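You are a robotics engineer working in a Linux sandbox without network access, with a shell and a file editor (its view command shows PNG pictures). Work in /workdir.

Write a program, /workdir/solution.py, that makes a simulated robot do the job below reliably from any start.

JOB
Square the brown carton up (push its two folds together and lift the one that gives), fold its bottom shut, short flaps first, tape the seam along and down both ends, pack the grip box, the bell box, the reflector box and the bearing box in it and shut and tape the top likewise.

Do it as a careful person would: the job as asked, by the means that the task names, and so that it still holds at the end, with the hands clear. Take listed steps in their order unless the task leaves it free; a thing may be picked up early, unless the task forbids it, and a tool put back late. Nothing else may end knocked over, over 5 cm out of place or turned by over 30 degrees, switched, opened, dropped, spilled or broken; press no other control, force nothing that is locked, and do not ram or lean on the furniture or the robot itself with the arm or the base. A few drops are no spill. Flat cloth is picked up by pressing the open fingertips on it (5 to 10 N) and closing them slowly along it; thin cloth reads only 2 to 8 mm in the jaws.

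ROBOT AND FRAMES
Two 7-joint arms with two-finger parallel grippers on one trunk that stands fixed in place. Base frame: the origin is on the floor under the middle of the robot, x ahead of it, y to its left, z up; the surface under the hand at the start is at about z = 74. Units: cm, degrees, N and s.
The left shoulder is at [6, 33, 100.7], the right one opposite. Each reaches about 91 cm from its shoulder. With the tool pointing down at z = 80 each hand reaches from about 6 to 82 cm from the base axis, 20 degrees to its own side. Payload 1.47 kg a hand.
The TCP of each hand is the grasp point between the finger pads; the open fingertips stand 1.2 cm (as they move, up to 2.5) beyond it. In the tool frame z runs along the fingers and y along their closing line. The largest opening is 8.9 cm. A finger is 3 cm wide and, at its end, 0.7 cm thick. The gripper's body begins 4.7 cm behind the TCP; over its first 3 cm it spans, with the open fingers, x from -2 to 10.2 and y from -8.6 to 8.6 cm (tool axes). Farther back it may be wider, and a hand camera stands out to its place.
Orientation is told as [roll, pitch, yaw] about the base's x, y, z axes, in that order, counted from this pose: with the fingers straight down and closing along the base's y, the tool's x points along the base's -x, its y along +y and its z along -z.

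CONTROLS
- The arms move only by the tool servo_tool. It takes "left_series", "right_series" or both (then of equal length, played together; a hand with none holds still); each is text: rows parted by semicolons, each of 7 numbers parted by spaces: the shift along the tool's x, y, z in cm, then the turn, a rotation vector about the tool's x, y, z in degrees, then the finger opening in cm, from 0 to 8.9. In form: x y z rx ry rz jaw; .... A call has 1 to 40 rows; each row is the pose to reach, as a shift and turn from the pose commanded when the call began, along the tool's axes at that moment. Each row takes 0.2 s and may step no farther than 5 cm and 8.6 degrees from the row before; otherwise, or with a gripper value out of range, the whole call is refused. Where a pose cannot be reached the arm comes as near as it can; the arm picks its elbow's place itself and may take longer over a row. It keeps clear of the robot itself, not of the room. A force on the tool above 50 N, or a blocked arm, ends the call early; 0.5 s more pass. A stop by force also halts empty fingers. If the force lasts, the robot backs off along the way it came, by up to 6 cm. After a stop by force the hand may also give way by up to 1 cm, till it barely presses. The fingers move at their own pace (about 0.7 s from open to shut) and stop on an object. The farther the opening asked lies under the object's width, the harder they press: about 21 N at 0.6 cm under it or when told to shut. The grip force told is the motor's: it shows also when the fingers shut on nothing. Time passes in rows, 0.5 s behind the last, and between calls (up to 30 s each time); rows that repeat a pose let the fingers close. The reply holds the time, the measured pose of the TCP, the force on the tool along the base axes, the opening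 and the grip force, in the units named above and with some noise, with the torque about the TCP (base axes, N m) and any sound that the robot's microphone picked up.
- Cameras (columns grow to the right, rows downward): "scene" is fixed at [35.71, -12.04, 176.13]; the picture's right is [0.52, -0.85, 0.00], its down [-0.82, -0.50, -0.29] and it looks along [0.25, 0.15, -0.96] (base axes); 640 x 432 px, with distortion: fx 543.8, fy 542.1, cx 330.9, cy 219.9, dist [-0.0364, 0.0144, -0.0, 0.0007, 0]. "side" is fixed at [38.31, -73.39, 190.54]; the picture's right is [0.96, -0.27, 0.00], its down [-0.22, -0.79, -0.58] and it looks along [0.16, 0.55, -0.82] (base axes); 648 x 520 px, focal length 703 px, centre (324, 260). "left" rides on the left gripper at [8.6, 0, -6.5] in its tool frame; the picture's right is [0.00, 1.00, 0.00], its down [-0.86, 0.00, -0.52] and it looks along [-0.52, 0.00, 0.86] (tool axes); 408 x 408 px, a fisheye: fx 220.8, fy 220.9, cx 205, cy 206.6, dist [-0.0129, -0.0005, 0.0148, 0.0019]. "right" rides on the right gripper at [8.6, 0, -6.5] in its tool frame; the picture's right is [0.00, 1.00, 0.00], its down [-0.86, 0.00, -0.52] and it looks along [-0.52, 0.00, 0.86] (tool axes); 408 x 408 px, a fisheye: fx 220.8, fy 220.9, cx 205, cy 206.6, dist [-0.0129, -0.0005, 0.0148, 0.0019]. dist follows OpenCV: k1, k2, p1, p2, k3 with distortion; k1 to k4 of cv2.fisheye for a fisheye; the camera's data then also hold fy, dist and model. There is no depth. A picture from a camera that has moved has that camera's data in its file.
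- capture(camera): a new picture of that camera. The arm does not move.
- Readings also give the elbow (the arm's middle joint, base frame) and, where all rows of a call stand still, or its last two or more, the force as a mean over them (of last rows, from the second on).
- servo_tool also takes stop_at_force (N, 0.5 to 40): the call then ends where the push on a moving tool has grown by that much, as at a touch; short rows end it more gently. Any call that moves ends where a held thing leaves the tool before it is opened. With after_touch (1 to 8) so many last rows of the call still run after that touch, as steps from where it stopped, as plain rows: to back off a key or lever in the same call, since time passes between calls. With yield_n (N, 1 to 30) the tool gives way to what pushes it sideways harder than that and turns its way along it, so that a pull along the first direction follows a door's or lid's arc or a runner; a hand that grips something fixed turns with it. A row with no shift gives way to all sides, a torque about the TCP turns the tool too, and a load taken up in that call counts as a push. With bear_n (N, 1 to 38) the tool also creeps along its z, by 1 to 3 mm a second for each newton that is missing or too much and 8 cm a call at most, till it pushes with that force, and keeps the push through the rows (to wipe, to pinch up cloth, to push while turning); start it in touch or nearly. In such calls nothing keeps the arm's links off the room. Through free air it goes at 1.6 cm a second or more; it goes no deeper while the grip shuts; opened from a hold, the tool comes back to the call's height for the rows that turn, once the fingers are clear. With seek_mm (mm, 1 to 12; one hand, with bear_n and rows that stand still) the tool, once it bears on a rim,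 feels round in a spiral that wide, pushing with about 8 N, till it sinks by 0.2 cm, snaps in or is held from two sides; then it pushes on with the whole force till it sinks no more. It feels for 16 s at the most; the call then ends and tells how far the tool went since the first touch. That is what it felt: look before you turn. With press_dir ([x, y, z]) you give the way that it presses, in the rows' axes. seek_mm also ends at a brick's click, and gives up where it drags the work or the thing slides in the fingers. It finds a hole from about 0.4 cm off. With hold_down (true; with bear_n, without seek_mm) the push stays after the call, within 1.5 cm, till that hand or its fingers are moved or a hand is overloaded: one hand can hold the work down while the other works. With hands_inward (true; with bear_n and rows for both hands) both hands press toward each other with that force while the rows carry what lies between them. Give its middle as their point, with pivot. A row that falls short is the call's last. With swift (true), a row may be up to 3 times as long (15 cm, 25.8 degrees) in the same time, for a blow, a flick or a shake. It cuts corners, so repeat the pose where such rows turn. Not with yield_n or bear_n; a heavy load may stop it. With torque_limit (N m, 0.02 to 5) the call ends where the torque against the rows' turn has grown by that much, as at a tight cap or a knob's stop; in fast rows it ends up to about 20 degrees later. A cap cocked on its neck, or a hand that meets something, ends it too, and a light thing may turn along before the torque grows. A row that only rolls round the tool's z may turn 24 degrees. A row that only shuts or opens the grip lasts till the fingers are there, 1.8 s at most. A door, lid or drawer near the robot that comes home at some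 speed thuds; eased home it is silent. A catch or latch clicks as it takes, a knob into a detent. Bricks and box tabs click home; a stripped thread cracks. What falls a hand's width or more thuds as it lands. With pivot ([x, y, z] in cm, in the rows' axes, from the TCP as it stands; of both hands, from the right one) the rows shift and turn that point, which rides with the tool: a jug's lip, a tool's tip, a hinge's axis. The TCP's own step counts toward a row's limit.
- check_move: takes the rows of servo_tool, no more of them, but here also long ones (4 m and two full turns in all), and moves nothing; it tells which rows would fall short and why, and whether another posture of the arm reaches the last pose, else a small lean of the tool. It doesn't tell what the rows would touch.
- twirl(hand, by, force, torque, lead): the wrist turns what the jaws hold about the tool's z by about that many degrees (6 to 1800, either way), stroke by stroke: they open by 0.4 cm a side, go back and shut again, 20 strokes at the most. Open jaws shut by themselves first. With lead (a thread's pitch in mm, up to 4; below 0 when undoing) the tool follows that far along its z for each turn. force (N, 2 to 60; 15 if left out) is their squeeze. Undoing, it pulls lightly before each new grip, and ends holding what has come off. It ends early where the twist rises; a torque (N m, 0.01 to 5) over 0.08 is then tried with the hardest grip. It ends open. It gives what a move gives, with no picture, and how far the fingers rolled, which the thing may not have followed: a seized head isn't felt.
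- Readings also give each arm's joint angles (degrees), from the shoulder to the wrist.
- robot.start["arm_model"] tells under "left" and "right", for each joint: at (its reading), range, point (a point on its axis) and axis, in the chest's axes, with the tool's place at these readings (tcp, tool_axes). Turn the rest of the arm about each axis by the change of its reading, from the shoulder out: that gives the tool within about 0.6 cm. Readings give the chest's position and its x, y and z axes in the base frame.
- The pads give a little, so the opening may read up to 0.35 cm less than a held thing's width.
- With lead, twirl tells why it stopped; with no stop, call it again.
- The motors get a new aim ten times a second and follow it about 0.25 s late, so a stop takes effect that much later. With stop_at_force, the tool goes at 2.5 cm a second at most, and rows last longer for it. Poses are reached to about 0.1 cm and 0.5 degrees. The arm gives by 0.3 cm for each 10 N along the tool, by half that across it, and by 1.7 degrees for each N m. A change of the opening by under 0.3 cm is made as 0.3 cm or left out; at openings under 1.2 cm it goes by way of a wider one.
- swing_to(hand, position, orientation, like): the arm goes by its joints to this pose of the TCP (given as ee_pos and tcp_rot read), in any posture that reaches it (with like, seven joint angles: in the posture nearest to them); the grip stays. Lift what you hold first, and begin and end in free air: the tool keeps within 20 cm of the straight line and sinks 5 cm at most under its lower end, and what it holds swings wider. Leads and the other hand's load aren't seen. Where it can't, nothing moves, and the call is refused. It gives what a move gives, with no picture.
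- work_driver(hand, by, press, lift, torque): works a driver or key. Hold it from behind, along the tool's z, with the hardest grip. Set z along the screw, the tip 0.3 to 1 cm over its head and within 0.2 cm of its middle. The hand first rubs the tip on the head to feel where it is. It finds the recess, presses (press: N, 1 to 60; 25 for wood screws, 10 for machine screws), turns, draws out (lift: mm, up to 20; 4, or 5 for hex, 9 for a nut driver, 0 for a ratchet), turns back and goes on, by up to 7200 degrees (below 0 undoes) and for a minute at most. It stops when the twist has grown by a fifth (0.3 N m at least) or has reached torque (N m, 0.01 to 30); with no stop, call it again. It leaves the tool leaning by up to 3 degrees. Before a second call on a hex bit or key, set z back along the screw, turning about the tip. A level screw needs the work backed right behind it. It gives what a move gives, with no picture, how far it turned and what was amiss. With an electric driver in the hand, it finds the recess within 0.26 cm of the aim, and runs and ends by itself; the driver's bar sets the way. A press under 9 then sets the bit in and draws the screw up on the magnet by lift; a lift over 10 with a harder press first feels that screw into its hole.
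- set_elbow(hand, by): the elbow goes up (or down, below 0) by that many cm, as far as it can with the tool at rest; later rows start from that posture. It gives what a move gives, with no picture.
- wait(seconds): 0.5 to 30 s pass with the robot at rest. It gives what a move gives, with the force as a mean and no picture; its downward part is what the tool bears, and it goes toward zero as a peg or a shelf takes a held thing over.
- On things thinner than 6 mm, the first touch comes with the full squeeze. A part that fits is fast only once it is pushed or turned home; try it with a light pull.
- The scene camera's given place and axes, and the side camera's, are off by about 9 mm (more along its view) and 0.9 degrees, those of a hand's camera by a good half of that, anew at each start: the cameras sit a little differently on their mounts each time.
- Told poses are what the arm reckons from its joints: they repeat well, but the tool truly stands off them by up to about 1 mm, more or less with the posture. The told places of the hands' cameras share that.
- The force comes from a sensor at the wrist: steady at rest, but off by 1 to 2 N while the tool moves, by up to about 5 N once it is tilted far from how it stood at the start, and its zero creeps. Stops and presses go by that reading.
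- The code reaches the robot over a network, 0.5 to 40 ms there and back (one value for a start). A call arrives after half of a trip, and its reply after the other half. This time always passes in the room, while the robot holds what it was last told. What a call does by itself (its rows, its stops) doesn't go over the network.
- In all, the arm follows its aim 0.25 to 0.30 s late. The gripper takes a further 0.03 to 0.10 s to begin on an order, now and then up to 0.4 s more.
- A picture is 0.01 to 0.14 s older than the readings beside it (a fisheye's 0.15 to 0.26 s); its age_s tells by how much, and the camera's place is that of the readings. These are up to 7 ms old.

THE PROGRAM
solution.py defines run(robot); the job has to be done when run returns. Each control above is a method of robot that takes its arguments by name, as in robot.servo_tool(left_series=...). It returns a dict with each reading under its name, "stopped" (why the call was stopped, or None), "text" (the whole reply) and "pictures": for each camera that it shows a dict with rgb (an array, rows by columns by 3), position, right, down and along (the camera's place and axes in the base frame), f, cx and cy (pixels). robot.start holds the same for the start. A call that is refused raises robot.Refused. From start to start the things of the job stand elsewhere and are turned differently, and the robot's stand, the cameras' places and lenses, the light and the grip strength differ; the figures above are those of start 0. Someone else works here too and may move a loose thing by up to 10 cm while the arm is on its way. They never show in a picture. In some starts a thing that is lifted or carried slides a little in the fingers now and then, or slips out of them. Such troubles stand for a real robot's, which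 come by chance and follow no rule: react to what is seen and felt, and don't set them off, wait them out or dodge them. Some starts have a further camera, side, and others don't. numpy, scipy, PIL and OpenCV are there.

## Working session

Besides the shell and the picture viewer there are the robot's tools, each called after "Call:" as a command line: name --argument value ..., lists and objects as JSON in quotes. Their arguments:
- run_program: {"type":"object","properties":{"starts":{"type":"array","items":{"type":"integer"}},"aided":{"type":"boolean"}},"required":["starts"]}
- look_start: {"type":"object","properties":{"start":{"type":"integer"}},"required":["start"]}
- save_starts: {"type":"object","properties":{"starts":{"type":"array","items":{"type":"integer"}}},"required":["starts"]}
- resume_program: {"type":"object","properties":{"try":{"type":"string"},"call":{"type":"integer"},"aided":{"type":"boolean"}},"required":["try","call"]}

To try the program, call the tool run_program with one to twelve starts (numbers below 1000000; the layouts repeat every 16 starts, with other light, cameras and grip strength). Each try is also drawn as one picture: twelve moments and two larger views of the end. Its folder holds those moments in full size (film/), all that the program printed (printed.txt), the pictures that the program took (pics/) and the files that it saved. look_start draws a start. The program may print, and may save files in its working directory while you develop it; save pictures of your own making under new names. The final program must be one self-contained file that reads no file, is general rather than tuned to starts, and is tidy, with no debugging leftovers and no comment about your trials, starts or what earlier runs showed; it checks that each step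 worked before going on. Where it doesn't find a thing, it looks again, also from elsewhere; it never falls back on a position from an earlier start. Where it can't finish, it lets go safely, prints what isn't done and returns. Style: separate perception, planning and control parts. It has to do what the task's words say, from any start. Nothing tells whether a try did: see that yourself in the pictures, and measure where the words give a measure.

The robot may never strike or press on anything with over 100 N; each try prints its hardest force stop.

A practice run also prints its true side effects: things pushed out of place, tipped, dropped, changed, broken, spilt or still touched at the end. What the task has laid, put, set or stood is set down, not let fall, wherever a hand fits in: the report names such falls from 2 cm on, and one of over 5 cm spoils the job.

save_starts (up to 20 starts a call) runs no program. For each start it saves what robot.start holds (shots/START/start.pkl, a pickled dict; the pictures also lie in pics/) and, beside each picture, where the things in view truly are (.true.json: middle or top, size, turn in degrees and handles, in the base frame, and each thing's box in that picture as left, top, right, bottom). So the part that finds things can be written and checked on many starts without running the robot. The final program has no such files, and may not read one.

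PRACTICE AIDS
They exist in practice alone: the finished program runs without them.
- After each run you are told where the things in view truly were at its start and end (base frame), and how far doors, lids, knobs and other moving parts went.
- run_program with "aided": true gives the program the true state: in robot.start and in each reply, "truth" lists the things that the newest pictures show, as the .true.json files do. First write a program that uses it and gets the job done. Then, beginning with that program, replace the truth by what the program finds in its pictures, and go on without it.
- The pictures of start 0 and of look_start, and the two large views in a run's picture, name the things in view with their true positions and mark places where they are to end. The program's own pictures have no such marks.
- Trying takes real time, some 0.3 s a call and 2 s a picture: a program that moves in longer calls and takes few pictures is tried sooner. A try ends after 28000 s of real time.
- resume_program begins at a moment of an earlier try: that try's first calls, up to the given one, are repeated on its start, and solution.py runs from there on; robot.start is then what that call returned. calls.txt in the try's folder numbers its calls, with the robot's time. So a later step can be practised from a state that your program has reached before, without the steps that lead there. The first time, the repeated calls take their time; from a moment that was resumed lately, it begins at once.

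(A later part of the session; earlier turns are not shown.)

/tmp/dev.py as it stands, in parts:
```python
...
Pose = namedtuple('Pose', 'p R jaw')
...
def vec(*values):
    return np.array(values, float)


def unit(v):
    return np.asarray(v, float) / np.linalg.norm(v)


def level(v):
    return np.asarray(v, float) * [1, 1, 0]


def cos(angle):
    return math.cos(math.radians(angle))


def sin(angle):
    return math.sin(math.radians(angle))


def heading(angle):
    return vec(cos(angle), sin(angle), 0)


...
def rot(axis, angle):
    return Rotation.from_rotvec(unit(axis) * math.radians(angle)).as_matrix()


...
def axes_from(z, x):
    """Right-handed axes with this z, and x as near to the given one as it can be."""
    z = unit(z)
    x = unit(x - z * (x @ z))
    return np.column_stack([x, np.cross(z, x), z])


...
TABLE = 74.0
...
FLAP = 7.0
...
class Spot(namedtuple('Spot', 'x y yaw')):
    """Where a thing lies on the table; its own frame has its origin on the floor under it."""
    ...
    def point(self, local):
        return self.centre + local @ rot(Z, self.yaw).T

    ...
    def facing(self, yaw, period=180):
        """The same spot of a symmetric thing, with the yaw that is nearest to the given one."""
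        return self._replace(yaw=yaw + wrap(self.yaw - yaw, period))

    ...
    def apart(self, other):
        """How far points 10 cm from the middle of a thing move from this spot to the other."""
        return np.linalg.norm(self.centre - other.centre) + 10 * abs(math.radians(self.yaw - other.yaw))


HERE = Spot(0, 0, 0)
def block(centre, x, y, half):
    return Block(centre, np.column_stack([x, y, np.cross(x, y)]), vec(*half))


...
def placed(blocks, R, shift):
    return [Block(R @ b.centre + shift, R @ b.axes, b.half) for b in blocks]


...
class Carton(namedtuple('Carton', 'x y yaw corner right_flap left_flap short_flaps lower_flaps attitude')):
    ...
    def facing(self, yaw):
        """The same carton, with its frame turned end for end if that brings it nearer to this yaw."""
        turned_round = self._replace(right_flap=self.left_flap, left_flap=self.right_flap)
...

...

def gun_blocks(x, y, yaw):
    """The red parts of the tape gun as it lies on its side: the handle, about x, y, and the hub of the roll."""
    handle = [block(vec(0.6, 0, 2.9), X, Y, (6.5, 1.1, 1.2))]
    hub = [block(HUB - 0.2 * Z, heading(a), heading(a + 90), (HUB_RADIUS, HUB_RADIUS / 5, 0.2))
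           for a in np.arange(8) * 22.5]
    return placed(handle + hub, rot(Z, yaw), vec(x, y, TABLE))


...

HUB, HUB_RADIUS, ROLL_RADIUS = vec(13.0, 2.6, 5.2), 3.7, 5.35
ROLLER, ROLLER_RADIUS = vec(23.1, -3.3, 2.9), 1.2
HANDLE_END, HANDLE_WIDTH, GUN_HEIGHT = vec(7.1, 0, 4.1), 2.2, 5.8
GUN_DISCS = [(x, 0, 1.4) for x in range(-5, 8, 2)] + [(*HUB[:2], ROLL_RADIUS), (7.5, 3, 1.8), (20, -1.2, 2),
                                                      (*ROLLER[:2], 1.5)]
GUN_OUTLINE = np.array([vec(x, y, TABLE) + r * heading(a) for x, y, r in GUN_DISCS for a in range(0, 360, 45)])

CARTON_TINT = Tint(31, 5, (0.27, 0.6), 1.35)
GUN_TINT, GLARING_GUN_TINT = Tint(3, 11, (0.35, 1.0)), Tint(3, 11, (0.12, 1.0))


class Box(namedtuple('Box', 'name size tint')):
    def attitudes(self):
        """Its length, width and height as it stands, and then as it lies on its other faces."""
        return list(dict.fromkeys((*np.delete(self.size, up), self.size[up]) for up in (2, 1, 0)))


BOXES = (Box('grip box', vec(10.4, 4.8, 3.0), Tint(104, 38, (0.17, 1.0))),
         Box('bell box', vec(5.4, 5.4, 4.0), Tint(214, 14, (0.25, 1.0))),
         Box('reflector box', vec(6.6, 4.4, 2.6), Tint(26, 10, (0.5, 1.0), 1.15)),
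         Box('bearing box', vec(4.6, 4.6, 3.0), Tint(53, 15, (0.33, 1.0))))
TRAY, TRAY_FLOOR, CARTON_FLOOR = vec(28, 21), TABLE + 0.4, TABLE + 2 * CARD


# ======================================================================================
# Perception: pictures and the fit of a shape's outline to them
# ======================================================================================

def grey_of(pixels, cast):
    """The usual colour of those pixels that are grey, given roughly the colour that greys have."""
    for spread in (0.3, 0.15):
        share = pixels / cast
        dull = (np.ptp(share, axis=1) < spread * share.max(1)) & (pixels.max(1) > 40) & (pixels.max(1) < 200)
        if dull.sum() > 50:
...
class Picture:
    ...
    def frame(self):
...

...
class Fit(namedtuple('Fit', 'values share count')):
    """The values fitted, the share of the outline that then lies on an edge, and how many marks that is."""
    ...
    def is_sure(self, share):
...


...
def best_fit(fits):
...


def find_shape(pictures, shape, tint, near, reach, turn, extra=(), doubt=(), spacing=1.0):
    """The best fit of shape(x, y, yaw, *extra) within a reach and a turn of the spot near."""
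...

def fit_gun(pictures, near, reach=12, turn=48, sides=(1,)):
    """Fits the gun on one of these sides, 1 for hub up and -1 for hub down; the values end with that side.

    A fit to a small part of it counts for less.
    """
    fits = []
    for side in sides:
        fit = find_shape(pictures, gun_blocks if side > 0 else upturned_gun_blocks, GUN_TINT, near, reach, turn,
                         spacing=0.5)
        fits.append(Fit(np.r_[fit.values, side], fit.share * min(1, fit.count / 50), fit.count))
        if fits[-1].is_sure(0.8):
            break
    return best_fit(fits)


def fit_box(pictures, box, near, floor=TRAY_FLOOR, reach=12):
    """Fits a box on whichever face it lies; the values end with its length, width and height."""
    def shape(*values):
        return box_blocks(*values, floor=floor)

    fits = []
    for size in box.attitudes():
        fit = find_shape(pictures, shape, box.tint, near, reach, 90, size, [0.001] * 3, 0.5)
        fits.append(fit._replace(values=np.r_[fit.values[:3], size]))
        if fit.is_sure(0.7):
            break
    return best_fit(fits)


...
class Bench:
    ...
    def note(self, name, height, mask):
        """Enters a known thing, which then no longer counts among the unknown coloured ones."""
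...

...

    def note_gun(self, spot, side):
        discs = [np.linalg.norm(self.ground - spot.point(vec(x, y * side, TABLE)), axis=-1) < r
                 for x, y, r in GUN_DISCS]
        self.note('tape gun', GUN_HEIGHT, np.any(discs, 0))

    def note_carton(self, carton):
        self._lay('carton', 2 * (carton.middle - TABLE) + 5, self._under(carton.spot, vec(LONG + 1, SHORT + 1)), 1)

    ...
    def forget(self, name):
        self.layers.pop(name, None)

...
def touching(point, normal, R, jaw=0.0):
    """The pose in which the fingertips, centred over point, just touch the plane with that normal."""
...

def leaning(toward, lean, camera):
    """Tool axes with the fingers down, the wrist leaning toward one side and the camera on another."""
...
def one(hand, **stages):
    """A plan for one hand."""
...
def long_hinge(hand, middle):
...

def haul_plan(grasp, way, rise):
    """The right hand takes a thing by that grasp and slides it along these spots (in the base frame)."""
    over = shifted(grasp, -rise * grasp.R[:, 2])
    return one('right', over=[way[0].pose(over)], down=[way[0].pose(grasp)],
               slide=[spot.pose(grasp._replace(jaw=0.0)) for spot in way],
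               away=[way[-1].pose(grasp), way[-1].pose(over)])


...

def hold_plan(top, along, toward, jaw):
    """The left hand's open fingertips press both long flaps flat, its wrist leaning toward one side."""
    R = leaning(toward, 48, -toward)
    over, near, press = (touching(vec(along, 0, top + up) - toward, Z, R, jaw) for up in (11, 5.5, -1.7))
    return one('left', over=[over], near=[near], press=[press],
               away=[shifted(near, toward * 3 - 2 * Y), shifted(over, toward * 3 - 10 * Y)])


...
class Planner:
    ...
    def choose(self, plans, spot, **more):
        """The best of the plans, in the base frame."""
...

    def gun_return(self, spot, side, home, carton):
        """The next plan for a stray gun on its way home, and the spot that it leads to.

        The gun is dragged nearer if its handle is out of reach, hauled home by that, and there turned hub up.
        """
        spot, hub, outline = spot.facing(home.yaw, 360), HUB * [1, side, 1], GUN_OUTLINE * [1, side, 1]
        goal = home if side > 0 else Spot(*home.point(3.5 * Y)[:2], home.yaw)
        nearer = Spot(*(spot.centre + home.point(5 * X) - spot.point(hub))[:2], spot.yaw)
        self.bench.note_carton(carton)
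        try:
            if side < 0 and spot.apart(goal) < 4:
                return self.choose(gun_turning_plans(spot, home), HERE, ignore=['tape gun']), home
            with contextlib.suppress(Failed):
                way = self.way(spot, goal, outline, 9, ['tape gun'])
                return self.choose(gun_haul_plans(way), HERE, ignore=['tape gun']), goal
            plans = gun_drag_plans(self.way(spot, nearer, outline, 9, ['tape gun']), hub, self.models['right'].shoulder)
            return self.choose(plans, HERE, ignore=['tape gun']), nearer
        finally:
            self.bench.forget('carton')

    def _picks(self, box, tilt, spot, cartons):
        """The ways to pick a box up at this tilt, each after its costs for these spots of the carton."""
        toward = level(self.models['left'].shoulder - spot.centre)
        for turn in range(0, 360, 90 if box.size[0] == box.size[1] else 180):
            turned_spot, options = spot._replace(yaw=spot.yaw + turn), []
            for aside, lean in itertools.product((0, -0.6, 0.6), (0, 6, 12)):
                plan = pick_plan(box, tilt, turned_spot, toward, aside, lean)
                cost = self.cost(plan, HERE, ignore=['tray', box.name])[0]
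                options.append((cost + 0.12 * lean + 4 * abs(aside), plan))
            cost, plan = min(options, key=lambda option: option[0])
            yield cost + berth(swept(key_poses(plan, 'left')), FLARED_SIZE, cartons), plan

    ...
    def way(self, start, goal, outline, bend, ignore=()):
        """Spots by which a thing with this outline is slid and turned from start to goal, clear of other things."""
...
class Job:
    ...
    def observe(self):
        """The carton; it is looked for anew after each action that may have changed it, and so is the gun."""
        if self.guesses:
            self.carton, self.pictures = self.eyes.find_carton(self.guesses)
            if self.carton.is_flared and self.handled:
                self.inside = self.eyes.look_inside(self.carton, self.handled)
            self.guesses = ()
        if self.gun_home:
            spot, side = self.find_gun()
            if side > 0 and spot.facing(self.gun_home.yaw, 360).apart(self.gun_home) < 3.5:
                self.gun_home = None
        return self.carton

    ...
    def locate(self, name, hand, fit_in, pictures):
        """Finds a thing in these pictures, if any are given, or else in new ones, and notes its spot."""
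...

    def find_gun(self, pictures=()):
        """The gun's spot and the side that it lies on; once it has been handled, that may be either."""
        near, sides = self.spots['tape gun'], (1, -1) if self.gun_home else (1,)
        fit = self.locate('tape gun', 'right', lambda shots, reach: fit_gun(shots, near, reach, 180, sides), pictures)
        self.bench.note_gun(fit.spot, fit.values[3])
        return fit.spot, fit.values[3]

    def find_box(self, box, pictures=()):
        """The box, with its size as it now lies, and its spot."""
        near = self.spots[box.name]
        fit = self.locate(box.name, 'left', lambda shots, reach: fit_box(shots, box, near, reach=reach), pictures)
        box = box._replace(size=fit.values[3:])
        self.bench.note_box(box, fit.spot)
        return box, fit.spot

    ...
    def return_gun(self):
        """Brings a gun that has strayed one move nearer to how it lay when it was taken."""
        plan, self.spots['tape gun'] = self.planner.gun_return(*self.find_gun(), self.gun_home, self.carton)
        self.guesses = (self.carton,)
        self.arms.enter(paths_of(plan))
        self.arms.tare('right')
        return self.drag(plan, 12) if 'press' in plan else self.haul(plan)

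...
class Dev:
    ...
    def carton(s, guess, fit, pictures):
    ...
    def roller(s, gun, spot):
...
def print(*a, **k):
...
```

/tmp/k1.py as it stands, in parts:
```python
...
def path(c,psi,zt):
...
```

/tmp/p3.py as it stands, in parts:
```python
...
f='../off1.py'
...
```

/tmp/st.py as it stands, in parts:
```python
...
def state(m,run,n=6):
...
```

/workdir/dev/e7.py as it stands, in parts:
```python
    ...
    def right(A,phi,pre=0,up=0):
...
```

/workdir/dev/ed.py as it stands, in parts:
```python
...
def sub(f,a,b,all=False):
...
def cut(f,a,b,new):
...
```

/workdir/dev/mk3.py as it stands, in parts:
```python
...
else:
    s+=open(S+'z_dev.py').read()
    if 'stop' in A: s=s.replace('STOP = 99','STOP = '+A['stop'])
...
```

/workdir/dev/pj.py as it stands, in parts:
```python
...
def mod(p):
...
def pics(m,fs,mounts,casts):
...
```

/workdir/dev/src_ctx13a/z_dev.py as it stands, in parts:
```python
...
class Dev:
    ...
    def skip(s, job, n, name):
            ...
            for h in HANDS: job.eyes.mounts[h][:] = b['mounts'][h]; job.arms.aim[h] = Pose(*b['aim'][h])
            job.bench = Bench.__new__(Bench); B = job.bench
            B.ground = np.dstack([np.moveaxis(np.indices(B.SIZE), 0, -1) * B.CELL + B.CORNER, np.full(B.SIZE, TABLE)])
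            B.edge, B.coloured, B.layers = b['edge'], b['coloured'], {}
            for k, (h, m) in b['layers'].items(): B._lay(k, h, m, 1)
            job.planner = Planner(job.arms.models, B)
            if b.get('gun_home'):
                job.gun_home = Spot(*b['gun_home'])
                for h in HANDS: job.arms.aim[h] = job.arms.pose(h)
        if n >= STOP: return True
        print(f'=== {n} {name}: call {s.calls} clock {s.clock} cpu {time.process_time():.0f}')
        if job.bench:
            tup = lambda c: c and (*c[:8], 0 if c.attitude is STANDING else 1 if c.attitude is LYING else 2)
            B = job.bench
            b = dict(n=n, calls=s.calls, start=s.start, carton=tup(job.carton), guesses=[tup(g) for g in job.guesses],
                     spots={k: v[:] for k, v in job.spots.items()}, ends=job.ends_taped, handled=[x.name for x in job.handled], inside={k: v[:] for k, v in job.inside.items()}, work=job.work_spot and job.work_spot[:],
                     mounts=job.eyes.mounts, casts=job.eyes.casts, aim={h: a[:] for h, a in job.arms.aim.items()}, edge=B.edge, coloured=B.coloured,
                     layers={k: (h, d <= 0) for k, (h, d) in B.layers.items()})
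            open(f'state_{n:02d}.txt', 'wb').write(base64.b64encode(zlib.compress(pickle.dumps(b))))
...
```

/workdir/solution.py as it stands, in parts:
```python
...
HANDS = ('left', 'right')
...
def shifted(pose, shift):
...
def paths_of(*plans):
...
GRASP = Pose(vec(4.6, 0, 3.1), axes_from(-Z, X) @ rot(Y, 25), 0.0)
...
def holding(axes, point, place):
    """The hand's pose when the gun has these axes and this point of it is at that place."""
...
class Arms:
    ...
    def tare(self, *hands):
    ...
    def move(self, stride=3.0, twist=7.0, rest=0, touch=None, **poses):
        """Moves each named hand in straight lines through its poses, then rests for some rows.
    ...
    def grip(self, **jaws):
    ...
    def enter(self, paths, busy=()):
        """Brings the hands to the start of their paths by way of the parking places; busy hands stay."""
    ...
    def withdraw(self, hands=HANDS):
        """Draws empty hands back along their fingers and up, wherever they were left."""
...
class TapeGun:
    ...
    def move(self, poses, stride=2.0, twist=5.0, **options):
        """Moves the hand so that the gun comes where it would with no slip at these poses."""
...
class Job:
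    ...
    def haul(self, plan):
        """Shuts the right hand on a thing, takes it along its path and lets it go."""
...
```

View /tmp/m.png

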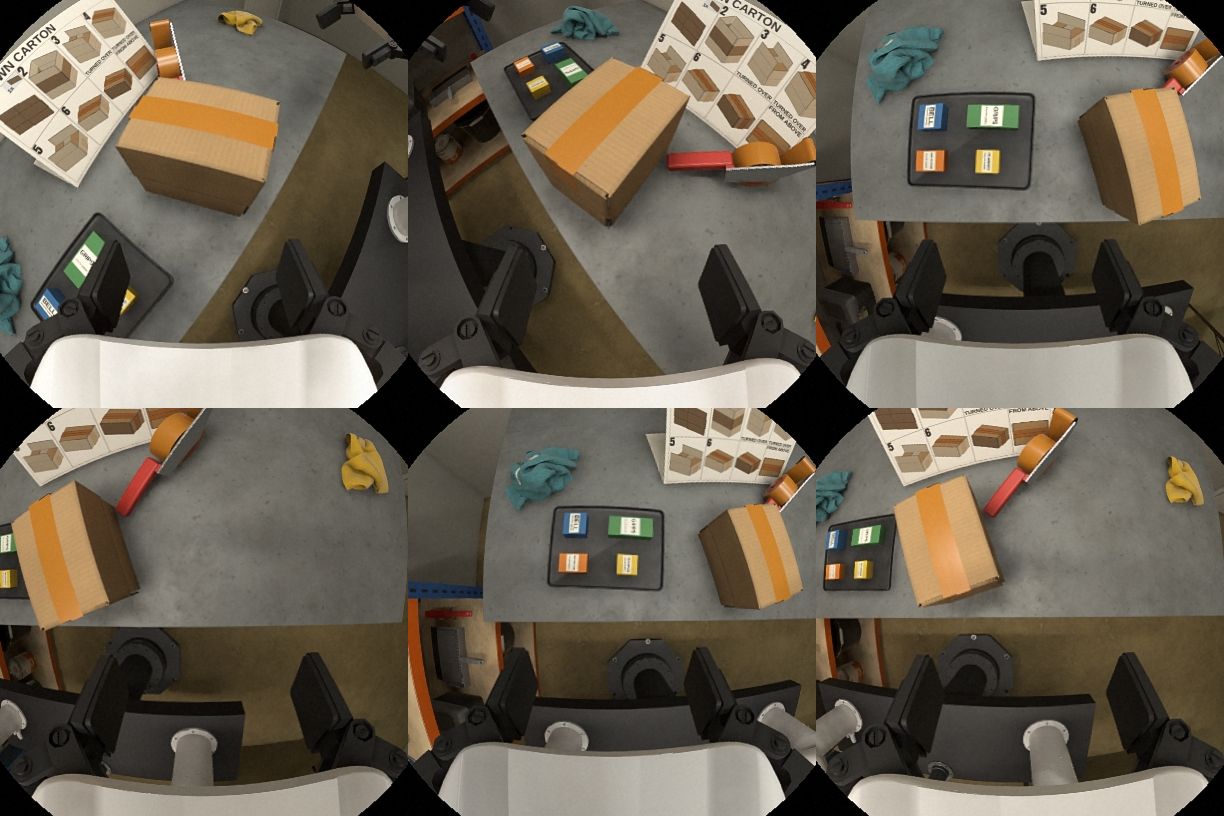

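```bash
cd /workdir; sed -n 146,180p dev/src/b_model.py; cat > /tmp/e.py <<'EOF'
exec(open('/workdir/dev/ed.py').read())
cut('b_model.py', 'def gun_blocks(', 'CARTON_TINT = ', '''HUB, HUB_RADIUS, ROLL_RADIUS = vec(13.0, 2.6, 5.2), 3.7, 5.35
ROLLER, ROLLER_RADIUS = vec(23.1, -3.3, 2.9), 1.2
HANDLE_END, HANDLE_WIDTH, GUN_HEIGHT = vec(7.1, 0, 4.1), 2.2, 5.8


class Lie(namedtuple('Lie', 'red_parts discs handle top')):
    """A way in which the tape gun can rest, in a frame with its origin under the handle and x toward the roller.

    It gives the red parts in view, discs that cover the footprint, a place to grip and a place to press on.
    """

    def blocks(self, x, y, yaw):
        return placed(self.red_parts, rot(Z, yaw), vec(x, y, TABLE))

    def outline(self):
        return np.array([vec(x, y, TABLE) + r * heading(a) for x, y, r in self.discs for a in range(0, 360, 45)])


HUB_UP = Lie([block(vec(0.6, 0, 2.9), X, Y, (6.5, 1.1, 1.2)),
              *[block(HUB - 0.2 * Z, heading(a), heading(a + 90), (HUB_RADIUS, HUB_RADIUS / 5, 0.2))
                for a in np.arange(8) * 22.5]],
             [*[(x, 0, 1.4) for x in range(-5, 8, 2)], (*HUB[:2], ROLL_RADIUS), (7.5, 3, 1.8), (20, -1.2, 2),
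              (*ROLLER[:2], 1.5)],
             vec(2.6, 0, TABLE + 3.1), vec(*HUB[:2], TABLE + GUN_HEIGHT))
HUB_DOWN = Lie([block(vec(-0.4, 0, 2.1), X, Y, (5.5, 1.1, 1.2)), block(vec(HUB[0], -4.4, 5.2), X, Y, (3, 0.4, 0.1)),
                block(vec(HUB[0], -5.05, 5.2), X, Y, (1.9, 1.05, 0.1))],
               [(x, -y, r) for x, y, r in HUB_UP.discs], HUB_UP.handle, vec(HUB[0], -2, TABLE + GUN_HEIGHT))
ON_EDGE = Lie([block(vec(0.5, 0, 3.4), rot(Y, -21) @ X, Y, (6.5, 1.2, 1.1))],
              [*[(x, 0, 1.4) for x in range(-5, 8, 2)], *[(x, 0, 3.2) for x in range(9, 21, 2)]],
              vec(2.4, 0, TABLE + 4.3), None)
LIES = HUB_UP, HUB_DOWN, ON_EDGE

''')
cut('c_see.py', 'def fit_gun(', 'def fit_box(', '''def fit_gun(pictures, near, reach=12, turn=48, lies=LIES[:1]):
    """Fits the gun in one of these lies, whose number ends the values; a fit to a small part of it counts for less."""
    fits = []
    for n, lie in enumerate(lies):
        fit = find_shape(pictures, lie.blocks, GUN_TINT, near, reach, turn, spacing=0.5)
        fits.append(Fit(np.r_[fit.values, n], fit.share * min(1, fit.count / 50), fit.count))
        if fits[-1].is_sure(0.8):
            break
    return best_fit(fits)


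''')
cut('c_see.py', '    def note_gun(', '    def note_carton', '''    def note_gun(self, spot, lie):
        discs = [np.linalg.norm(self.ground - spot.point(vec(x, y, TABLE)), axis=-1) < r for x, y, r in lie.discs]
        self.note('tape gun', GUN_HEIGHT, np.any(discs, 0))

''')
cut('e_plan.py', 'def haul_plan(', 'def hold_plan(', '''def haul_plan(path, jaw, rise):
    """The right hand shuts on a thing at the first of these poses, takes it through them and opens at the last."""
    def opened(pose, back):
        return Pose(pose.p - back * pose.R[:, 2], pose.R, jaw)

    return one('right', over=[opened(path[0], rise)], down=[opened(path[0], 0)], slide=path,
               away=[opened(path[-1], 0), opened(path[-1], rise)])


def carton_haul_plans(carton, way):
    """Slides the standing carton along these spots (in the base frame) by its open long flap on the right."""
    hinge, out = long_hinge('right', carton.middle)
    along = Z * cos(carton.right_flap) - out * sin(carton.right_flap)
    grasp = Pose(hinge + along * (FLAP - 1.4), axes_from(-along, -X), 0.0)
    return [haul_plan([spot.pose(grasp) for spot in way], 4.5, 7)]


# The plans for a gun that has strayed are all drawn up in the base frame.

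def gun_drag_plans(way, lie, shoulder):
    """The right hand's shut fingertips press on the gun's roll and slide it along these spots."""
    def plan(lean, turn):
        def pose(spot, up):
            toward = unit(level(shoulder - way[0].point(lie.top)))
            return touching(spot.point(lie.top + up * Z), Z, leaning(toward, lean, rot(Z, turn) @ -toward))

        return one('right', over=[pose(way[0], 16)], near=[pose(way[0], 1.0)], press=[pose(way[0], 0.1)],
                   slide=[pose(spot, 0.1) for spot in way], away=[pose(way[-1], 16)])

    return [plan(lean, turn) for lean in (25, 40) for turn in (0, 40, -40)]


def handle_grasps(lie):
    return [Pose(lie.handle, leaning(-X, lean, camera), 0.0) for lean, camera in ((0, -X), (8, X), (20, -X), (20, X))]


def gun_haul_plans(way, lie):
    return [haul_plan([spot.pose(grasp) for spot in way], 8.0, 17) for grasp in handle_grasps(lie)]


def gun_toppling_plans(spot):
    """Tips the gun that stands on its edge past its balance, so that it comes to lie hub up."""
    rim, turns = vec(0, -GUN_HEIGHT / 2, TABLE), [rot(X, angle) for angle in range(0, 45, 5)]
    return [haul_plan([spot.pose(Pose(rim + R @ (grasp.p - rim), R @ grasp.R, 0.0)) for R in turns], 6.0, 17)
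            for grasp in handle_grasps(ON_EDGE)]


def gun_turning_plans(start, goal):
    """Turns the gun that lies hub down over, from one spot to another.

    It swivels in the pads as the end of its handle is raised, is spun round as it hangs, and is laid down likewise.
    """
    def plan(first, spin):
        def pose(share, angle, lean=35, up=0.0):
            R = leaning(-X, lean, X) @ rot(Z, first + spin * share)
            pads = vec(ROLLER[0] + ROLLER_RADIUS, 0, TABLE + up) + rot(Y, angle) @ vec(-27, 0, 2.3 + 1.1 * share)
            return start.toward(goal, share).pose(Pose(pads - 1.3 * R[:, 2], R, 0.0))

        return haul_plan([*[pose(0, angle) for angle in range(0, 60, 5)], *[pose(k / 6, 55, 0, 7) for k in range(7)],
                          *[pose(1, angle, min(50, 35 + angle / 2)) for angle in range(65, -5, -5)]], 5.0, 17)

    return [plan(first, spin) for first in (0, 180) for spin in (180, -180)]


''')
cut('e_plan.py', '    def gun_return(', '    def _picks(', '''    def gun_return(self, spot, lie, home):
        """The next plan for a stray gun on its way home, and the spot that it leads to.

        The gun is dragged nearer if its handle is out of reach, hauled home by that, and there turned hub up.
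        It may have pushed the board aside, which a hand that drags it stays in front of.
        """
        def way_to(end):
            return self.way(spot, end, lie.outline(), 9, ['tape gun'])

        aside, turn = (0, 0) if lie is HUB_UP else (3.5, 0) if lie is HUB_DOWN else (6, 21)
        spot, goal = spot.facing(home.yaw, 360), Spot(*home.point(aside * Y)[:2], home.yaw + turn)
        if lie is not HUB_UP and spot.apart(goal) < 4:
            plans = gun_turning_plans(spot, home) if lie is HUB_DOWN else gun_toppling_plans(spot)
            return self.choose(plans, HERE, ignore=['tape gun']), home
        try:
            return self.choose(gun_haul_plans(way_to(goal), lie), HERE, ignore=['tape gun']), goal
        except Failed:
            if lie.top is None:
                raise
        nearer = Spot(*(spot.centre + home.point(5 * X) - spot.point(lie.top))[:2], spot.yaw)
        plans = gun_drag_plans(way_to(nearer), lie, self.models['right'].shoulder)
        return self.choose(plans, HERE, ignore=['tape gun', 'board']), nearer

''')
sub('i_job.py', '''            spot, side = self.find_gun()
            if side > 0 and spot''', '''            spot, lie = self.find_gun()
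            if lie is HUB_UP and spot''')
cut('i_job.py', '    def find_gun(', '    def find_box(', '''    def find_gun(self, pictures=()):
        """The gun's spot and how it lies; until it is handled, that is hub up."""
        near, lies = self.spots['tape gun'], LIES if self.gun_home else LIES[:1]
        fit = self.locate('tape gun', 'right', lambda shots, reach: fit_gun(shots, near, reach, 180, lies), pictures)
        lie = lies[round(fit.values[3])]
        self.bench.note_gun(fit.spot, lie)
        return fit.spot, lie

''')
sub('i_job.py', '''        plan, self.spots['tape gun'] = self.planner.gun_return(*self.find_gun(), self.gun_home, self.carton)
''', '''        spot, lie = self.find_gun()
        self.bench.note_carton(self.carton)
        try:
            plan, self.spots['tape gun'] = self.planner.gun_return(spot, lie, self.gun_home)
        finally:
            self.bench.forget('carton')
''')
EOF
python /tmp/e.py; sed -i 's/B.note_gun(spots\[.tape gun.\],1)/B.note_gun(spots["tape gun"],m.HUB_UP)/' dev/mkstate.py; grep -n "GUN_OUTLINE\|GUN_DISCS\|gun_blocks" dev/src/[a-iz]_*.py; python dev/mk3.py out=/tmp/dev.py; cat > /tmp/t.py <<'EOF'
exec(open('/tmp/st.py').read())
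import time
m=mod('/tmp/dev.py')
def test(run,sets,near):
    b,B,P,c=state(m,run)
    for names,reach in sets:
        Ps=pics(m,[f'/workdir/runs/{run}/pics/{n}.png' for n in names],b['mounts'],b['casts']); t=time.time()
        print(run,names,*[ (np.round(f.values[:3],1).tolist(),round(f.share,2),f.count) for l in m.LIES for f in [m.fit_gun(Ps,near,reach,180,[l])]],round(time.time()-t,1))
test('060_start96',[(['319_right'],12),(['319_right','323_right'],22),(['323_right','328_right'],32),(['328_right','332_right'],42),(['332_right','337_left','338_right'],52),(['338_right','343_left','344_right'],62),(['344_right','350_left','351_right'],72),(['315_right'],42),(['338_right'],42)],m.Spot(53,-49,7))
test('060_start94',[(['253_right','258_left','259_right'],52),(['259_right','265_left','266_right'],62)],m.Spot(51,-55,0))
test('060_start94',[(['270_right'],12),(['276_right'],12)],m.Spot(92,5,-119))
EOF
python /tmp/t.py
```

```text
    return [Block(vec(x, y, floor + size[2] / 2), rot(Z, yaw), vec(*size) / 2)]


def gap_beside(thing, points):
    """How near the points come to an upright block, seen from above."""
    return (np.abs((points - thing.centre) @ thing.axes) - thing.half)[:, :2].max(1).min()


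def gun_blocks(x, y, yaw):
    """The red parts of the tape gun as it lies on its side: the handle, about x, y, and the hub of the roll."""
    handle = [block(vec(0.6, 0, 2.9), X, Y, (6.5, 1.1, 1.2))]
    hub = [block(HUB - 0.2 * Z, heading(a), heading(a + 90), (HUB_RADIUS, HUB_RADIUS / 5, 0.2))
           for a in np.arange(8) * 22.5]
    return placed(handle + hub, rot(Z, yaw), vec(x, y, TABLE))


def upturned_gun_blocks(x, y, yaw):
    """The red parts of the gun as it lies on its other side, where its frame hides all but a sliver of the hub."""
    handle = [block(vec(-0.4, 0, 2.1), X, Y, (5.5, 1.1, 1.2))]
    hub = [block(vec(HUB[0], -4 - depth, 5.2), X, Y, (half, depth, 0.1)) for half, depth in ((3, 0.4), (1.9, 1.05))]
    return placed(handle + hub, rot(Z, yaw), vec(x, y, TABLE))


HUB, HUB_RADIUS, ROLL_RADIUS = vec(13.0, 2.6, 5.2), 3.7, 5.35
ROLLER, ROLLER_RADIUS = vec(23.1, -3.3, 2.9), 1.2
HANDLE_END, HANDLE_WIDTH, GUN_HEIGHT = vec(7.1, 0, 4.1), 2.2, 5.8
GUN_DISCS = [(x, 0, 1.4) for x in range(-5, 8, 2)] + [(*HUB[:2], ROLL_RADIUS), (7.5, 3, 1.8), (20, -1.2, 2),
                                                      (*ROLLER[:2], 1.5)]
GUN_OUTLINE = np.array([vec(x, y, TABLE) + r * heading(a) for x, y, r in GUN_DISCS for a in range(0, 360, 45)])

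CARTON_TINT = Tint(31, 5, (0.27, 0.6), 1.35)
GUN_TINT, GLARING_GUN_TINT = Tint(3, 11, (0.35, 1.0)), Tint(3, 11, (0.12, 1.0))


class Box(namedtuple('Box', 'name size tint')):
ok 2547 lines
060_start96 ['319_right'] ([63.4, -35.4, 66.3], 0.04, 13) ([65.6, -37.6, 120.8], 0.03, 12) ([53.0, -49.0, 7.0], 0.0, 0) 0.5
060_start96 ['319_right', '323_right'] ([78.1, -33.4, 125.8], 0.17, 36) ([75.8, -30.7, 174.8], 0.33, 54) ([70.5, -22.4, 211.7], 0.64, 60) 1.3
060_start96 ['323_right', '328_right'] ([78.2, -33.5, 128.3], 0.29, 75) ([83.7, -32.5, 166.0], 0.31, 61) ([68.6, -22.4, -40.8], 0.85, 124) 1.4
060_start96 ['328_right', '332_right'] ([78.9, -23.0, 172.5], 0.44, 99) ([69.6, -21.2, -14.2], 0.55, 111) ([69.5, -22.5, -168.0], 0.81, 116) 1.3
060_start96 ['332_right', '337_left', '338_right'] ([62.7, -16.0, -62.7], 0.17, 64) ([79.9, -36.3, 145.7], 0.25, 72) ([53.0, -49.0, 7.0], 0.0, 0) 1.8
060_start96 ['338_right', '343_left', '344_right'] ([53.0, -49.0, 7.0], 0.0, 0) ([53.0, -49.0, 7.0], 0.0, 0) ([53.0, -49.0, 7.0], 0.0, 0) 0.7
060_start96 ['344_right', '350_left', '351_right'] ([62.6, -15.4, -64.5], 0.21, 78) ([83.4, -33.4, -195.2], 0.25, 84) ([68.7, -22.2, -40.1], 0.71, 154) 2.2
060_start96 ['315_right'] ([77.2, -26.6, 151.6], 0.23, 36) ([69.1, -22.1, -39.0], 0.35, 42) ([68.8, -22.2, -40.5], 0.99, 72) 0.7
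060_start96 ['338_right'] ([76.8, -29.6, 124.0], 0.13, 29) ([69.0, -22.1, -38.9], 0.42, 47) ([68.6, -22.2, -41.0], 0.99, 71) 0.7
060_start94 ['253_right', '258_left', '259_right'] ([100.0, -4.5, 124.1], 0.21, 17) ([84.4, -3.7, 88.8], 0.25, 56) ([51.0, -55.0, 0.0], 0.0, 0) 1.5
060_start94 ['259_right', '265_left', '266_right'] ([80.8, -5.0, 42.4], 0.2, 62) ([92.4, 5.5, -117.8], 0.81, 201) ([92.4, 6.9, -130.1], 0.69, 100) 1.6
060_start94 ['270_right'] ([92.0, 5.0, -118.1], 0.4, 51) ([92.7, 5.7, -119.0], 0.78, 107) ([92.5, 6.1, -124.3], 0.82, 59) 0.6
060_start94 ['276_right'] ([92.1, 4.9, -118.0], 0.4, 51) ([92.7, 5.7, -118.9], 0.8, 109) ([92.9, 6.7, -123.6], 0.82, 59) 0.6
```

```bash
cd /workdir; grep -h "tape gun \[" runs/05[01]_*/log.txt | awk '{for(i=1;i<=NF;i++) if($i=="TRUE"){print $1, $(i-2), $(i-1)}}' | sort -k2,2n | head -12; sed -i 's|fit.share \* min(1, fit.count / 50)|fit.share * min(1, fit.count / 80)|' dev/src/c_see.py; python dev/mk3.py from=060_start96:6 stop=7
```

```text
find 0.0 0
find 0.14 17
find 0.28 49
find 0.41 101
find 0.43 49
find 0.81 162
survey 0.82 106
find 0.85 208
find 0.87 111
find 0.88 113
find 0.9 111
find 0.9 111
try 060_start96 call 266
ok 2547 lines
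```

Call:
resume_program --try "060_start96" --call 266 --aided true

```text
start 96: the program ran to its end; ended at 577 s after 13 calls; force stops 0; side effects: none; picture: runs/063_start96/film.png
truly, at the start (base frame, cm): brown carton middle [63.5, -15.2, 74.2], turned -87.0 degrees; grip box middle [62.0, 15.3, 75.9], turned 177.0 degrees; brown carton inside top [59.3, -15.4, 81.3], turned -87.0 degrees; bell box middle [62.7, 28.3, 76.4], turned 177.0 degrees; reflector box middle [53.4, 28.8, 75.7], turned 177.0 degrees; bearing box middle [52.8, 16.3, 75.9], turned 177.0 degrees; brown carton back bottom flap middle [55.9, -29.6, 75.1], turned to 0.0 degrees (shut 90.0, open 0.0); brown carton front bottom flap middle [55.2, -15.6, 74.2], turned to 0.0 degrees (shut 90.0, open 0.0); brown carton right bottom flap middle [56.4, -32.6, 74.4], turned to -0.0 degrees (shut 90.0, open 0.0); brown carton left bottom flap middle [55.4, -12.6, 74.8], turned to 0.0 degrees (shut 90.0, open 0.0); black spares tray middle [57.8, 21.1, 74.7], turned 177.0 degrees; brown carton back wall middle [64.2, -29.2, 75.1], turned to 178.0 degrees (shut 90.0, open 0.0); brown carton left wall middle [63.4, -12.2, 74.8], turned to 2.0 degrees (shut 90.0, open 0.0); brown carton back top flap middle [72.6, -28.8, 75.1], turned to 0.0 degrees (shut 90.0, open 0.0); red tape gun middle [62.0, -46.3, 76.9], turned 7.0 degrees; brown carton right top flap middle [72.4, -31.8, 74.4], turned to -0.0 degrees (shut 90.0, open 0.0)
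truly, at the end (base frame, cm): brown carton middle [57.0, -19.5, 85.9], turned 18.0 degrees; grip box middle [62.0, 15.3, 75.9], turned 177.0 degrees; brown carton inside top [54.8, -12.7, 90.1], turned 18.0 degrees; bell box middle [62.7, 28.3, 76.4], turned 177.0 degrees; reflector box middle [53.4, 28.8, 75.7], turned 177.0 degrees; bearing box middle [52.8, 16.3, 75.9], turned 177.0 degrees; brown carton left bottom flap middle [48.7, -14.7, 90.3], turned to 90.1 degrees (shut 90.0, open 0.0); brown carton front bottom flap middle [55.9, -16.1, 90.7], turned to 90.3 degrees (shut 90.0, open 0.0); brown carton left wall middle [45.3, -15.8, 85.9], turned to 88.7 degrees (shut 90.0, open 0.0); brown carton back bottom flap middle [54.0, -9.2, 90.7], turned to 90.3 degrees (shut 90.0, open 0.0); brown carton right bottom flap middle [61.2, -10.5, 90.1], turned to 93.6 degrees (shut 90.0, open 0.0); red tape gun middle [64.3, -47.8, 76.9], turned 8.0 degrees; brown carton front top flap middle [57.0, -19.5, 77.5], turned to 0.3 degrees (shut 90.0, open 0.0); brown carton left top flap middle [45.3, -15.8, 77.9], turned to 0.0 degrees (shut 90.0, open 0.0); brown carton back wall middle [52.9, -5.8, 85.9], turned to 91.3 degrees (shut 90.0, open 0.0); black spares tray middle [57.8, 21.1, 74.7], turned 177.0 degrees
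truly, parts that move: brown carton back bottom flap turns from 90 (shut) to 0 (open) degrees: 0 at the start, 0 to 90.3 on the way, 90.3 at the end; brown carton front bottom flap turns from 90 (shut) to 0 (open) degrees: 0 at the start, 0 to 90.3 on the way, 90.3 at the end; brown carton right bottom flap turns from 90 (shut) to 0 (open) degrees: -0 at the start, -0 to 93.6 on the way, 93.6 at the end; brown carton left bottom flap turns from 90 (shut) to 0 (open) degrees: 0 at the start, 0 to 90.1 on the way, 90.1 at the end; brown carton back wall turns from 90 (shut) to 0 (open) degrees: 178 at the start, 91.3 to 178 on the way, 91.3 at the end; brown carton left wall turns from 90 (shut) to 0 (open) degrees: 2 at the start, 2 to 88.7 on the way, 88.7 at the end; brown carton back top flap turns from 90 (shut) to 0 (open) degrees: 0 at the start, 0 to 0.9 on the way, 0.9 at the end; brown carton right top flap turns from 90 (shut) to 0 (open) degrees: -0 at the start, -0 to -0 on the way, -0 at the end
The carton is packed and taped.
```

Call:
resume_program --try "061_start96" --call 262 --aided true

```text
start 96: the program ran to its end; ended at 570 s after 13 calls; force stops 0; side effects: none; picture: runs/064_start96/film.png
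truly, at the start (base frame, cm): brown carton middle [63.5, -15.2, 74.2], turned -87.0 degrees; grip box middle [62.0, 15.3, 75.9], turned 177.0 degrees; brown carton inside top [59.3, -15.4, 81.3], turned -87.0 degrees; bell box middle [62.7, 28.3, 76.4], turned 177.0 degrees; reflector box middle [53.4, 28.8, 75.7], turned 177.0 degrees; bearing box middle [52.8, 16.3, 75.9], turned 177.0 degrees; brown carton back bottom flap middle [55.9, -29.6, 75.1], turned to 0.0 degrees (shut 90.0, open 0.0); brown carton front bottom flap middle [55.2, -15.6, 74.2], turned to 0.0 degrees (shut 90.0, open 0.0); brown carton right bottom flap middle [56.4, -32.6, 74.4], turned to -0.0 degrees (shut 90.0, open 0.0); brown carton left bottom flap middle [55.4, -12.6, 74.8], turned to 0.0 degrees (shut 90.0, open 0.0); black spares tray middle [57.8, 21.1, 74.7], turned 177.0 degrees; brown carton back wall middle [64.2, -29.2, 75.1], turned to 178.0 degrees (shut 90.0, open 0.0); brown carton left wall middle [63.4, -12.2, 74.8], turned to 2.0 degrees (shut 90.0, open 0.0); brown carton back top flap middle [72.6, -28.8, 75.1], turned to 0.0 degrees (shut 90.0, open 0.0); red tape gun middle [62.0, -46.3, 76.9], turned 7.0 degrees; brown carton right top flap middle [72.4, -31.8, 74.4], turned to -0.0 degrees (shut 90.0, open 0.0)
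truly, at the end (base frame, cm): brown carton middle [57.0, -19.5, 85.9], turned 18.0 degrees; grip box middle [62.0, 15.3, 75.9], turned 177.0 degrees; brown carton inside top [54.8, -12.7, 90.1], turned 18.0 degrees; bell box middle [62.7, 28.3, 76.4], turned 177.0 degrees; reflector box middle [53.4, 28.8, 75.7], turned 177.0 degrees; bearing box middle [52.8, 16.3, 75.9], turned 177.0 degrees; brown carton left bottom flap middle [48.7, -14.7, 90.3], turned to 90.1 degrees (shut 90.0, open 0.0); brown carton front bottom flap middle [55.9, -16.1, 90.7], turned to 90.3 degrees (shut 90.0, open 0.0); brown carton left wall middle [45.3, -15.8, 85.9], turned to 88.7 degrees (shut 90.0, open 0.0); red tape gun middle [61.9, -46.0, 76.9], turned 5.0 degrees; brown carton back bottom flap middle [54.0, -9.2, 90.7], turned to 90.3 degrees (shut 90.0, open 0.0); brown carton right bottom flap middle [61.2, -10.5, 90.1], turned to 93.6 degrees (shut 90.0, open 0.0); brown carton front top flap middle [57.0, -19.5, 77.5], turned to 0.3 degrees (shut 90.0, open 0.0); brown carton left top flap middle [45.3, -15.8, 77.9], turned to 0.0 degrees (shut 90.0, open 0.0); brown carton back wall middle [52.9, -5.8, 85.9], turned to 91.3 degrees (shut 90.0, open 0.0); black spares tray middle [57.8, 21.1, 74.7], turned 177.0 degrees
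truly, parts that move: brown carton back bottom flap turns from 90 (shut) to 0 (open) degrees: 0 at the start, 0 to 90.3 on the way, 90.3 at the end; brown carton front bottom flap turns from 90 (shut) to 0 (open) degrees: 0 at the start, 0 to 90.3 on the way, 90.3 at the end; brown carton right bottom flap turns from 90 (shut) to 0 (open) degrees: -0 at the start, -0 to 93.6 on the way, 93.6 at the end; brown carton left bottom flap turns from 90 (shut) to 0 (open) degrees: 0 at the start, 0 to 90.1 on the way, 90.1 at the end; brown carton back wall turns from 90 (shut) to 0 (open) degrees: 178 at the start, 91.3 to 178 on the way, 91.3 at the end; brown carton left wall turns from 90 (shut) to 0 (open) degrees: 2 at the start, 2 to 88.7 on the way, 88.7 at the end; brown carton back top flap turns from 90 (shut) to 0 (open) degrees: 0 at the start, 0 to 0.9 on the way, 0.9 at the end; brown carton right top flap turns from 90 (shut) to 0 (open) degrees: -0 at the start, -0 to -0 on the way, -0 at the end
The carton is packed and taped.
```

```bash
cd /workdir; cat runs/064*/log.txt | cut -c1-200 | grep -v "^    press" | head -70
```

```text
=== 6 tape the bottom: call 266 clock 551.1 cpu 0
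  carton
     [ 55.  -12.7 198.   91.5  83.5  85. ] 0.96 238
     TRUE [54.8, -12.7, 90.1] 18.0 bbf=90 btf=1 bw=91 fbf=90 ftf=0 lbf=90 ltf=0 lw=89 rbf=94 rtf=-0 rw=89
  find tape gun [ 52.9 -48.6   5.1   0. ] 0.94 148 TRUE [52.7, -48.5, 76.9] 5.0 tilt 0
  cover 1.0
The carton is packed and taped.
```

```bash
cd /workdir; cat >> dev/src/z_dev.py <<'EOF'
PRE = 0
def pre(job):
    arms = job.arms; arms.aim['right'] = arms.aim['right']._replace(jaw=0.0)
    A = arms.aim['right'].R @ GRASP.R.T; z = unit(level(A[:, 2])); fwd = np.cross(z, Z)
    def at(pitch, up):
        return holding(axes_from(z, fwd * cos(pitch) + Z * sin(pitch)), vec(4.6, 0, 2.9), vec(PRE[0], PRE[1], TABLE + up))
    now = math.degrees(math.atan2(A[2, 0], A[:, 0] @ fwd)); print('now', now, z, arms.state['right_joint angles'])
    arms.move(2, 5, right=[at(now, 26)])
    arms.move(2, 6, right=[at(p, 26) for p in np.linspace(now, 21, 10)])
    arms.move(1, 6, rest=2, touch=8, right=[at(21, 6.8)])
    print(arms.pose('right').p, arms.state['right_joint angles'])
    arms.grip(right=4.0)
    arms.move(1.0, right=shifted(arms.aim['right'], -10 * level(arms.aim['right'].R[:, 2])))
    arms.withdraw()
EOF
cat > /tmp/e.py <<'EOF'
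exec(open('/workdir/dev/ed.py').read())
sub('z_dev.py', "                for h in HANDS: job.arms.aim[h] = job.arms.pose(h)\n", "                for h in HANDS: job.arms.aim[h] = job.arms.pose(h)\n                if PRE: pre(job)\n")
EOF
python /tmp/e.py; python dev/mk3.py from=060_start96:6 stop=7; sed -i 's/^PRE = 0/PRE = (62, -52)/' solution.py
```

```text
try 060_start96 call 266
ok 2562 lines
```

Call:
resume_program --try "060_start96" --call 259 --aided true

```text
start 96: the program crashed; ended at 559 s after 4 calls; force stops 0; side effects: tape gun is still touched; picture: runs/065_start96/film.png
truly, at the start (base frame, cm): brown carton middle [63.5, -15.2, 74.2], turned -87.0 degrees; grip box middle [62.0, 15.3, 75.9], turned 177.0 degrees; brown carton inside top [59.3, -15.4, 81.3], turned -87.0 degrees; bell box middle [62.7, 28.3, 76.4], turned 177.0 degrees; reflector box middle [53.4, 28.8, 75.7], turned 177.0 degrees; bearing box middle [52.8, 16.3, 75.9], turned 177.0 degrees; brown carton back bottom flap middle [55.9, -29.6, 75.1], turned to 0.0 degrees (shut 90.0, open 0.0); brown carton front bottom flap middle [55.2, -15.6, 74.2], turned to 0.0 degrees (shut 90.0, open 0.0); brown carton right bottom flap middle [56.4, -32.6, 74.4], turned to -0.0 degrees (shut 90.0, open 0.0); brown carton left bottom flap middle [55.4, -12.6, 74.8], turned to 0.0 degrees (shut 90.0, open 0.0); black spares tray middle [57.8, 21.1, 74.7], turned 177.0 degrees; brown carton back wall middle [64.2, -29.2, 75.1], turned to 178.0 degrees (shut 90.0, open 0.0); brown carton left wall middle [63.4, -12.2, 74.8], turned to 2.0 degrees (shut 90.0, open 0.0); brown carton back top flap middle [72.6, -28.8, 75.1], turned to 0.0 degrees (shut 90.0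, open 0.0); red tape gun middle [62.0, -46.3, 76.9], turned 7.0 degrees; brown carton right top flap middle [72.4, -31.8, 74.4], turned to -0.0 degrees (shut 90.0, open 0.0)
truly, at the end (base frame, cm): brown carton middle [57.0, -19.5, 85.9], turned 18.0 degrees; grip box middle [62.0, 15.3, 75.9], turned 177.0 degrees; brown carton inside top [54.8, -12.7, 90.1], turned 18.0 degrees; bell box middle [62.7, 28.3, 76.4], turned 177.0 degrees; reflector box middle [53.4, 28.8, 75.7], turned 177.0 degrees; bearing box middle [52.8, 16.3, 75.9], turned 177.0 degrees; red tape gun middle [34.6, -43.1, 84.9], turned -166.0 degrees; brown carton front top flap middle [57.0, -19.5, 77.5], turned to 0.3 degrees (shut 90.0, open 0.0); brown carton left top flap middle [45.3, -15.8, 77.9], turned to 0.0 degrees (shut 90.0, open 0.0); brown carton left wall middle [45.3, -15.8, 85.9], turned to 88.7 degrees (shut 90.0, open 0.0); brown carton left bottom flap middle [48.7, -14.7, 90.3], turned to 90.1 degrees (shut 90.0, open 0.0); brown carton front bottom flap middle [55.9, -16.1, 90.7], turned to 90.3 degrees (shut 90.0, open 0.0); brown carton back bottom flap middle [54.0, -9.2, 90.7], turned to 90.3 degrees (shut 90.0, open 0.0); brown carton right bottom flap middle [61.2, -10.5, 90.1], turned to 93.6 degrees (shut 90.0, open 0.0); brown carton back top flap middle [52.9, -5.8, 77.5], turned to 0.9 degrees (shut 90.0, open 0.0); brown carton back wall middle [52.9, -5.8, 85.9], turned to 91.3 degrees (shut 90.0, open 0.0)
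truly, parts that move: brown carton back bottom flap turns from 90 (shut) to 0 (open) degrees: 0 at the start, 0 to 90.4 on the way, 90.3 at the end; brown carton front bottom flap turns from 90 (shut) to 0 (open) degrees: 0 at the start, -0.3 to 90.4 on the way, 90.3 at the end; brown carton right bottom flap turns from 90 (shut) to 0 (open) degrees: -0 at the start, -0 to 154.4 on the way, 93.6 at the end; brown carton left bottom flap turns from 90 (shut) to 0 (open) degrees: 0 at the start, 0 to 138.8 on the way, 90.1 at the end; brown carton back wall turns from 90 (shut) to 0 (open) degrees: 178 at the start, 45 to 178 on the way, 91.3 at the end; brown carton left wall turns from 90 (shut) to 0 (open) degrees: 2 at the start, 2 to 135 on the way, 88.7 at the end; brown carton back top flap turns from 90 (shut) to 0 (open) degrees: 0 at the start, -1.7 to 0.9 on the way, 0.9 at the end; brown carton right top flap turns from 90 (shut) to 0 (open) degrees: -0 at the start, -0 to -0 on the way, -0 at the end
Traceback (most recent call last):
  File "solution.py", line 2438, in run
    Job(robot).run()
    ~~~~~~~~~~~~~~^^
  File "solution.py", line 2033, in run
    if DEV.skip(self, n, name): continue  #DEV
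       ~~~~~~~~^^^^^^^^^^^^^^^
  File "solution.py", line 2524, in skip
    if PRE: pre(job)
            ~~~^^^^^
  File "solution.py", line 2558, in pre
    arms.move(1, 6, rest=2, touch=8, right=[at(21, 6.8)])
    ~~~~~~~~~^^^^^^^^^^^^^^^^^^^^^^^^^^^^^^^^^^^^^^^^^^^^
  File "solution.py", line 1672, in move
    raise Failed(why)
<run_path>.Failed: stopped in row 22 (right hand): the arm was blocked (hand on something outside); the commanded pose is now the measured one
```

```bash
cd /workdir; cat runs/065*/log.txt | cut -c1-200 | grep -v "^    press" | head -70
```

```text
now -140.2032742238324 [ 0.3  -0.95 -0.  ] [-12.0, 4.9, -21.0, 110.6, 63.2, 110.3, 2.6]
    stop: right hand out of reach, approached as far as the arm can: row 26 (row 26: the arm would meet the robot's body; short by 0.2 cm and 6.0 degrees) [[43.4, -41.4, -32.2, 139.0, 10.4, 37.9, -43.
    stop: right hand out of reach, approached as far as the arm can: row 4 (row 4: the arm would meet the robot's body; short by 0.2 cm and 6.0 degrees) [[43.4, -41.4, -32.2, 138.9, 10.4, 37.9, -43.5]
    stop: stopped in row 22 (right hand): the arm was blocked (hand on something outside); the commanded pose is now the measured one
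```

```bash
cd /workdir; cat > /tmp/e.py <<'EOF'
exec(open('/workdir/dev/ed.py').read())
cut('z_dev.py', 'def pre(job):', None, '''def pre(job):
    arms = job.arms; job.gun_home, home = None, job.gun_home
    spot, lie = job.find_gun(); goal = Spot(*PRE); job.gun_home = home
    grasp = Pose(vec(4.5, 0, TABLE + 3.1), leaning(-X, 0, -X), 0.0); rim = vec(0, 7.7, TABLE)
    def plan(grasp):
        path = [spot.toward(goal, k).pose(grasp) for k in np.linspace(0, 1, 10)]
        path += [goal.pose(Pose(rim + R @ (grasp.p - rim), R @ grasp.R, 0.0)) for a in range(0, 81, 5) for R in [rot(X, -a)]]
        return haul_plan(path, 4.5, 14)
    plan = job.planner.choose([plan(grasp), plan(grasp._replace(R=leaning(-X, 10, X)))], HERE, ignore=job.bench.layers)
    arms.enter(paths_of(plan)); arms.tare('right'); job.haul(plan); arms.withdraw()
''')
EOF
python /tmp/e.py; python dev/mk3.py from=060_start96:6 stop=7; sed -i 's/^PRE = 0/PRE = (66, -60, 80)/' solution.py
```

```text
try 060_start96 call 266
ok 2559 lines
```

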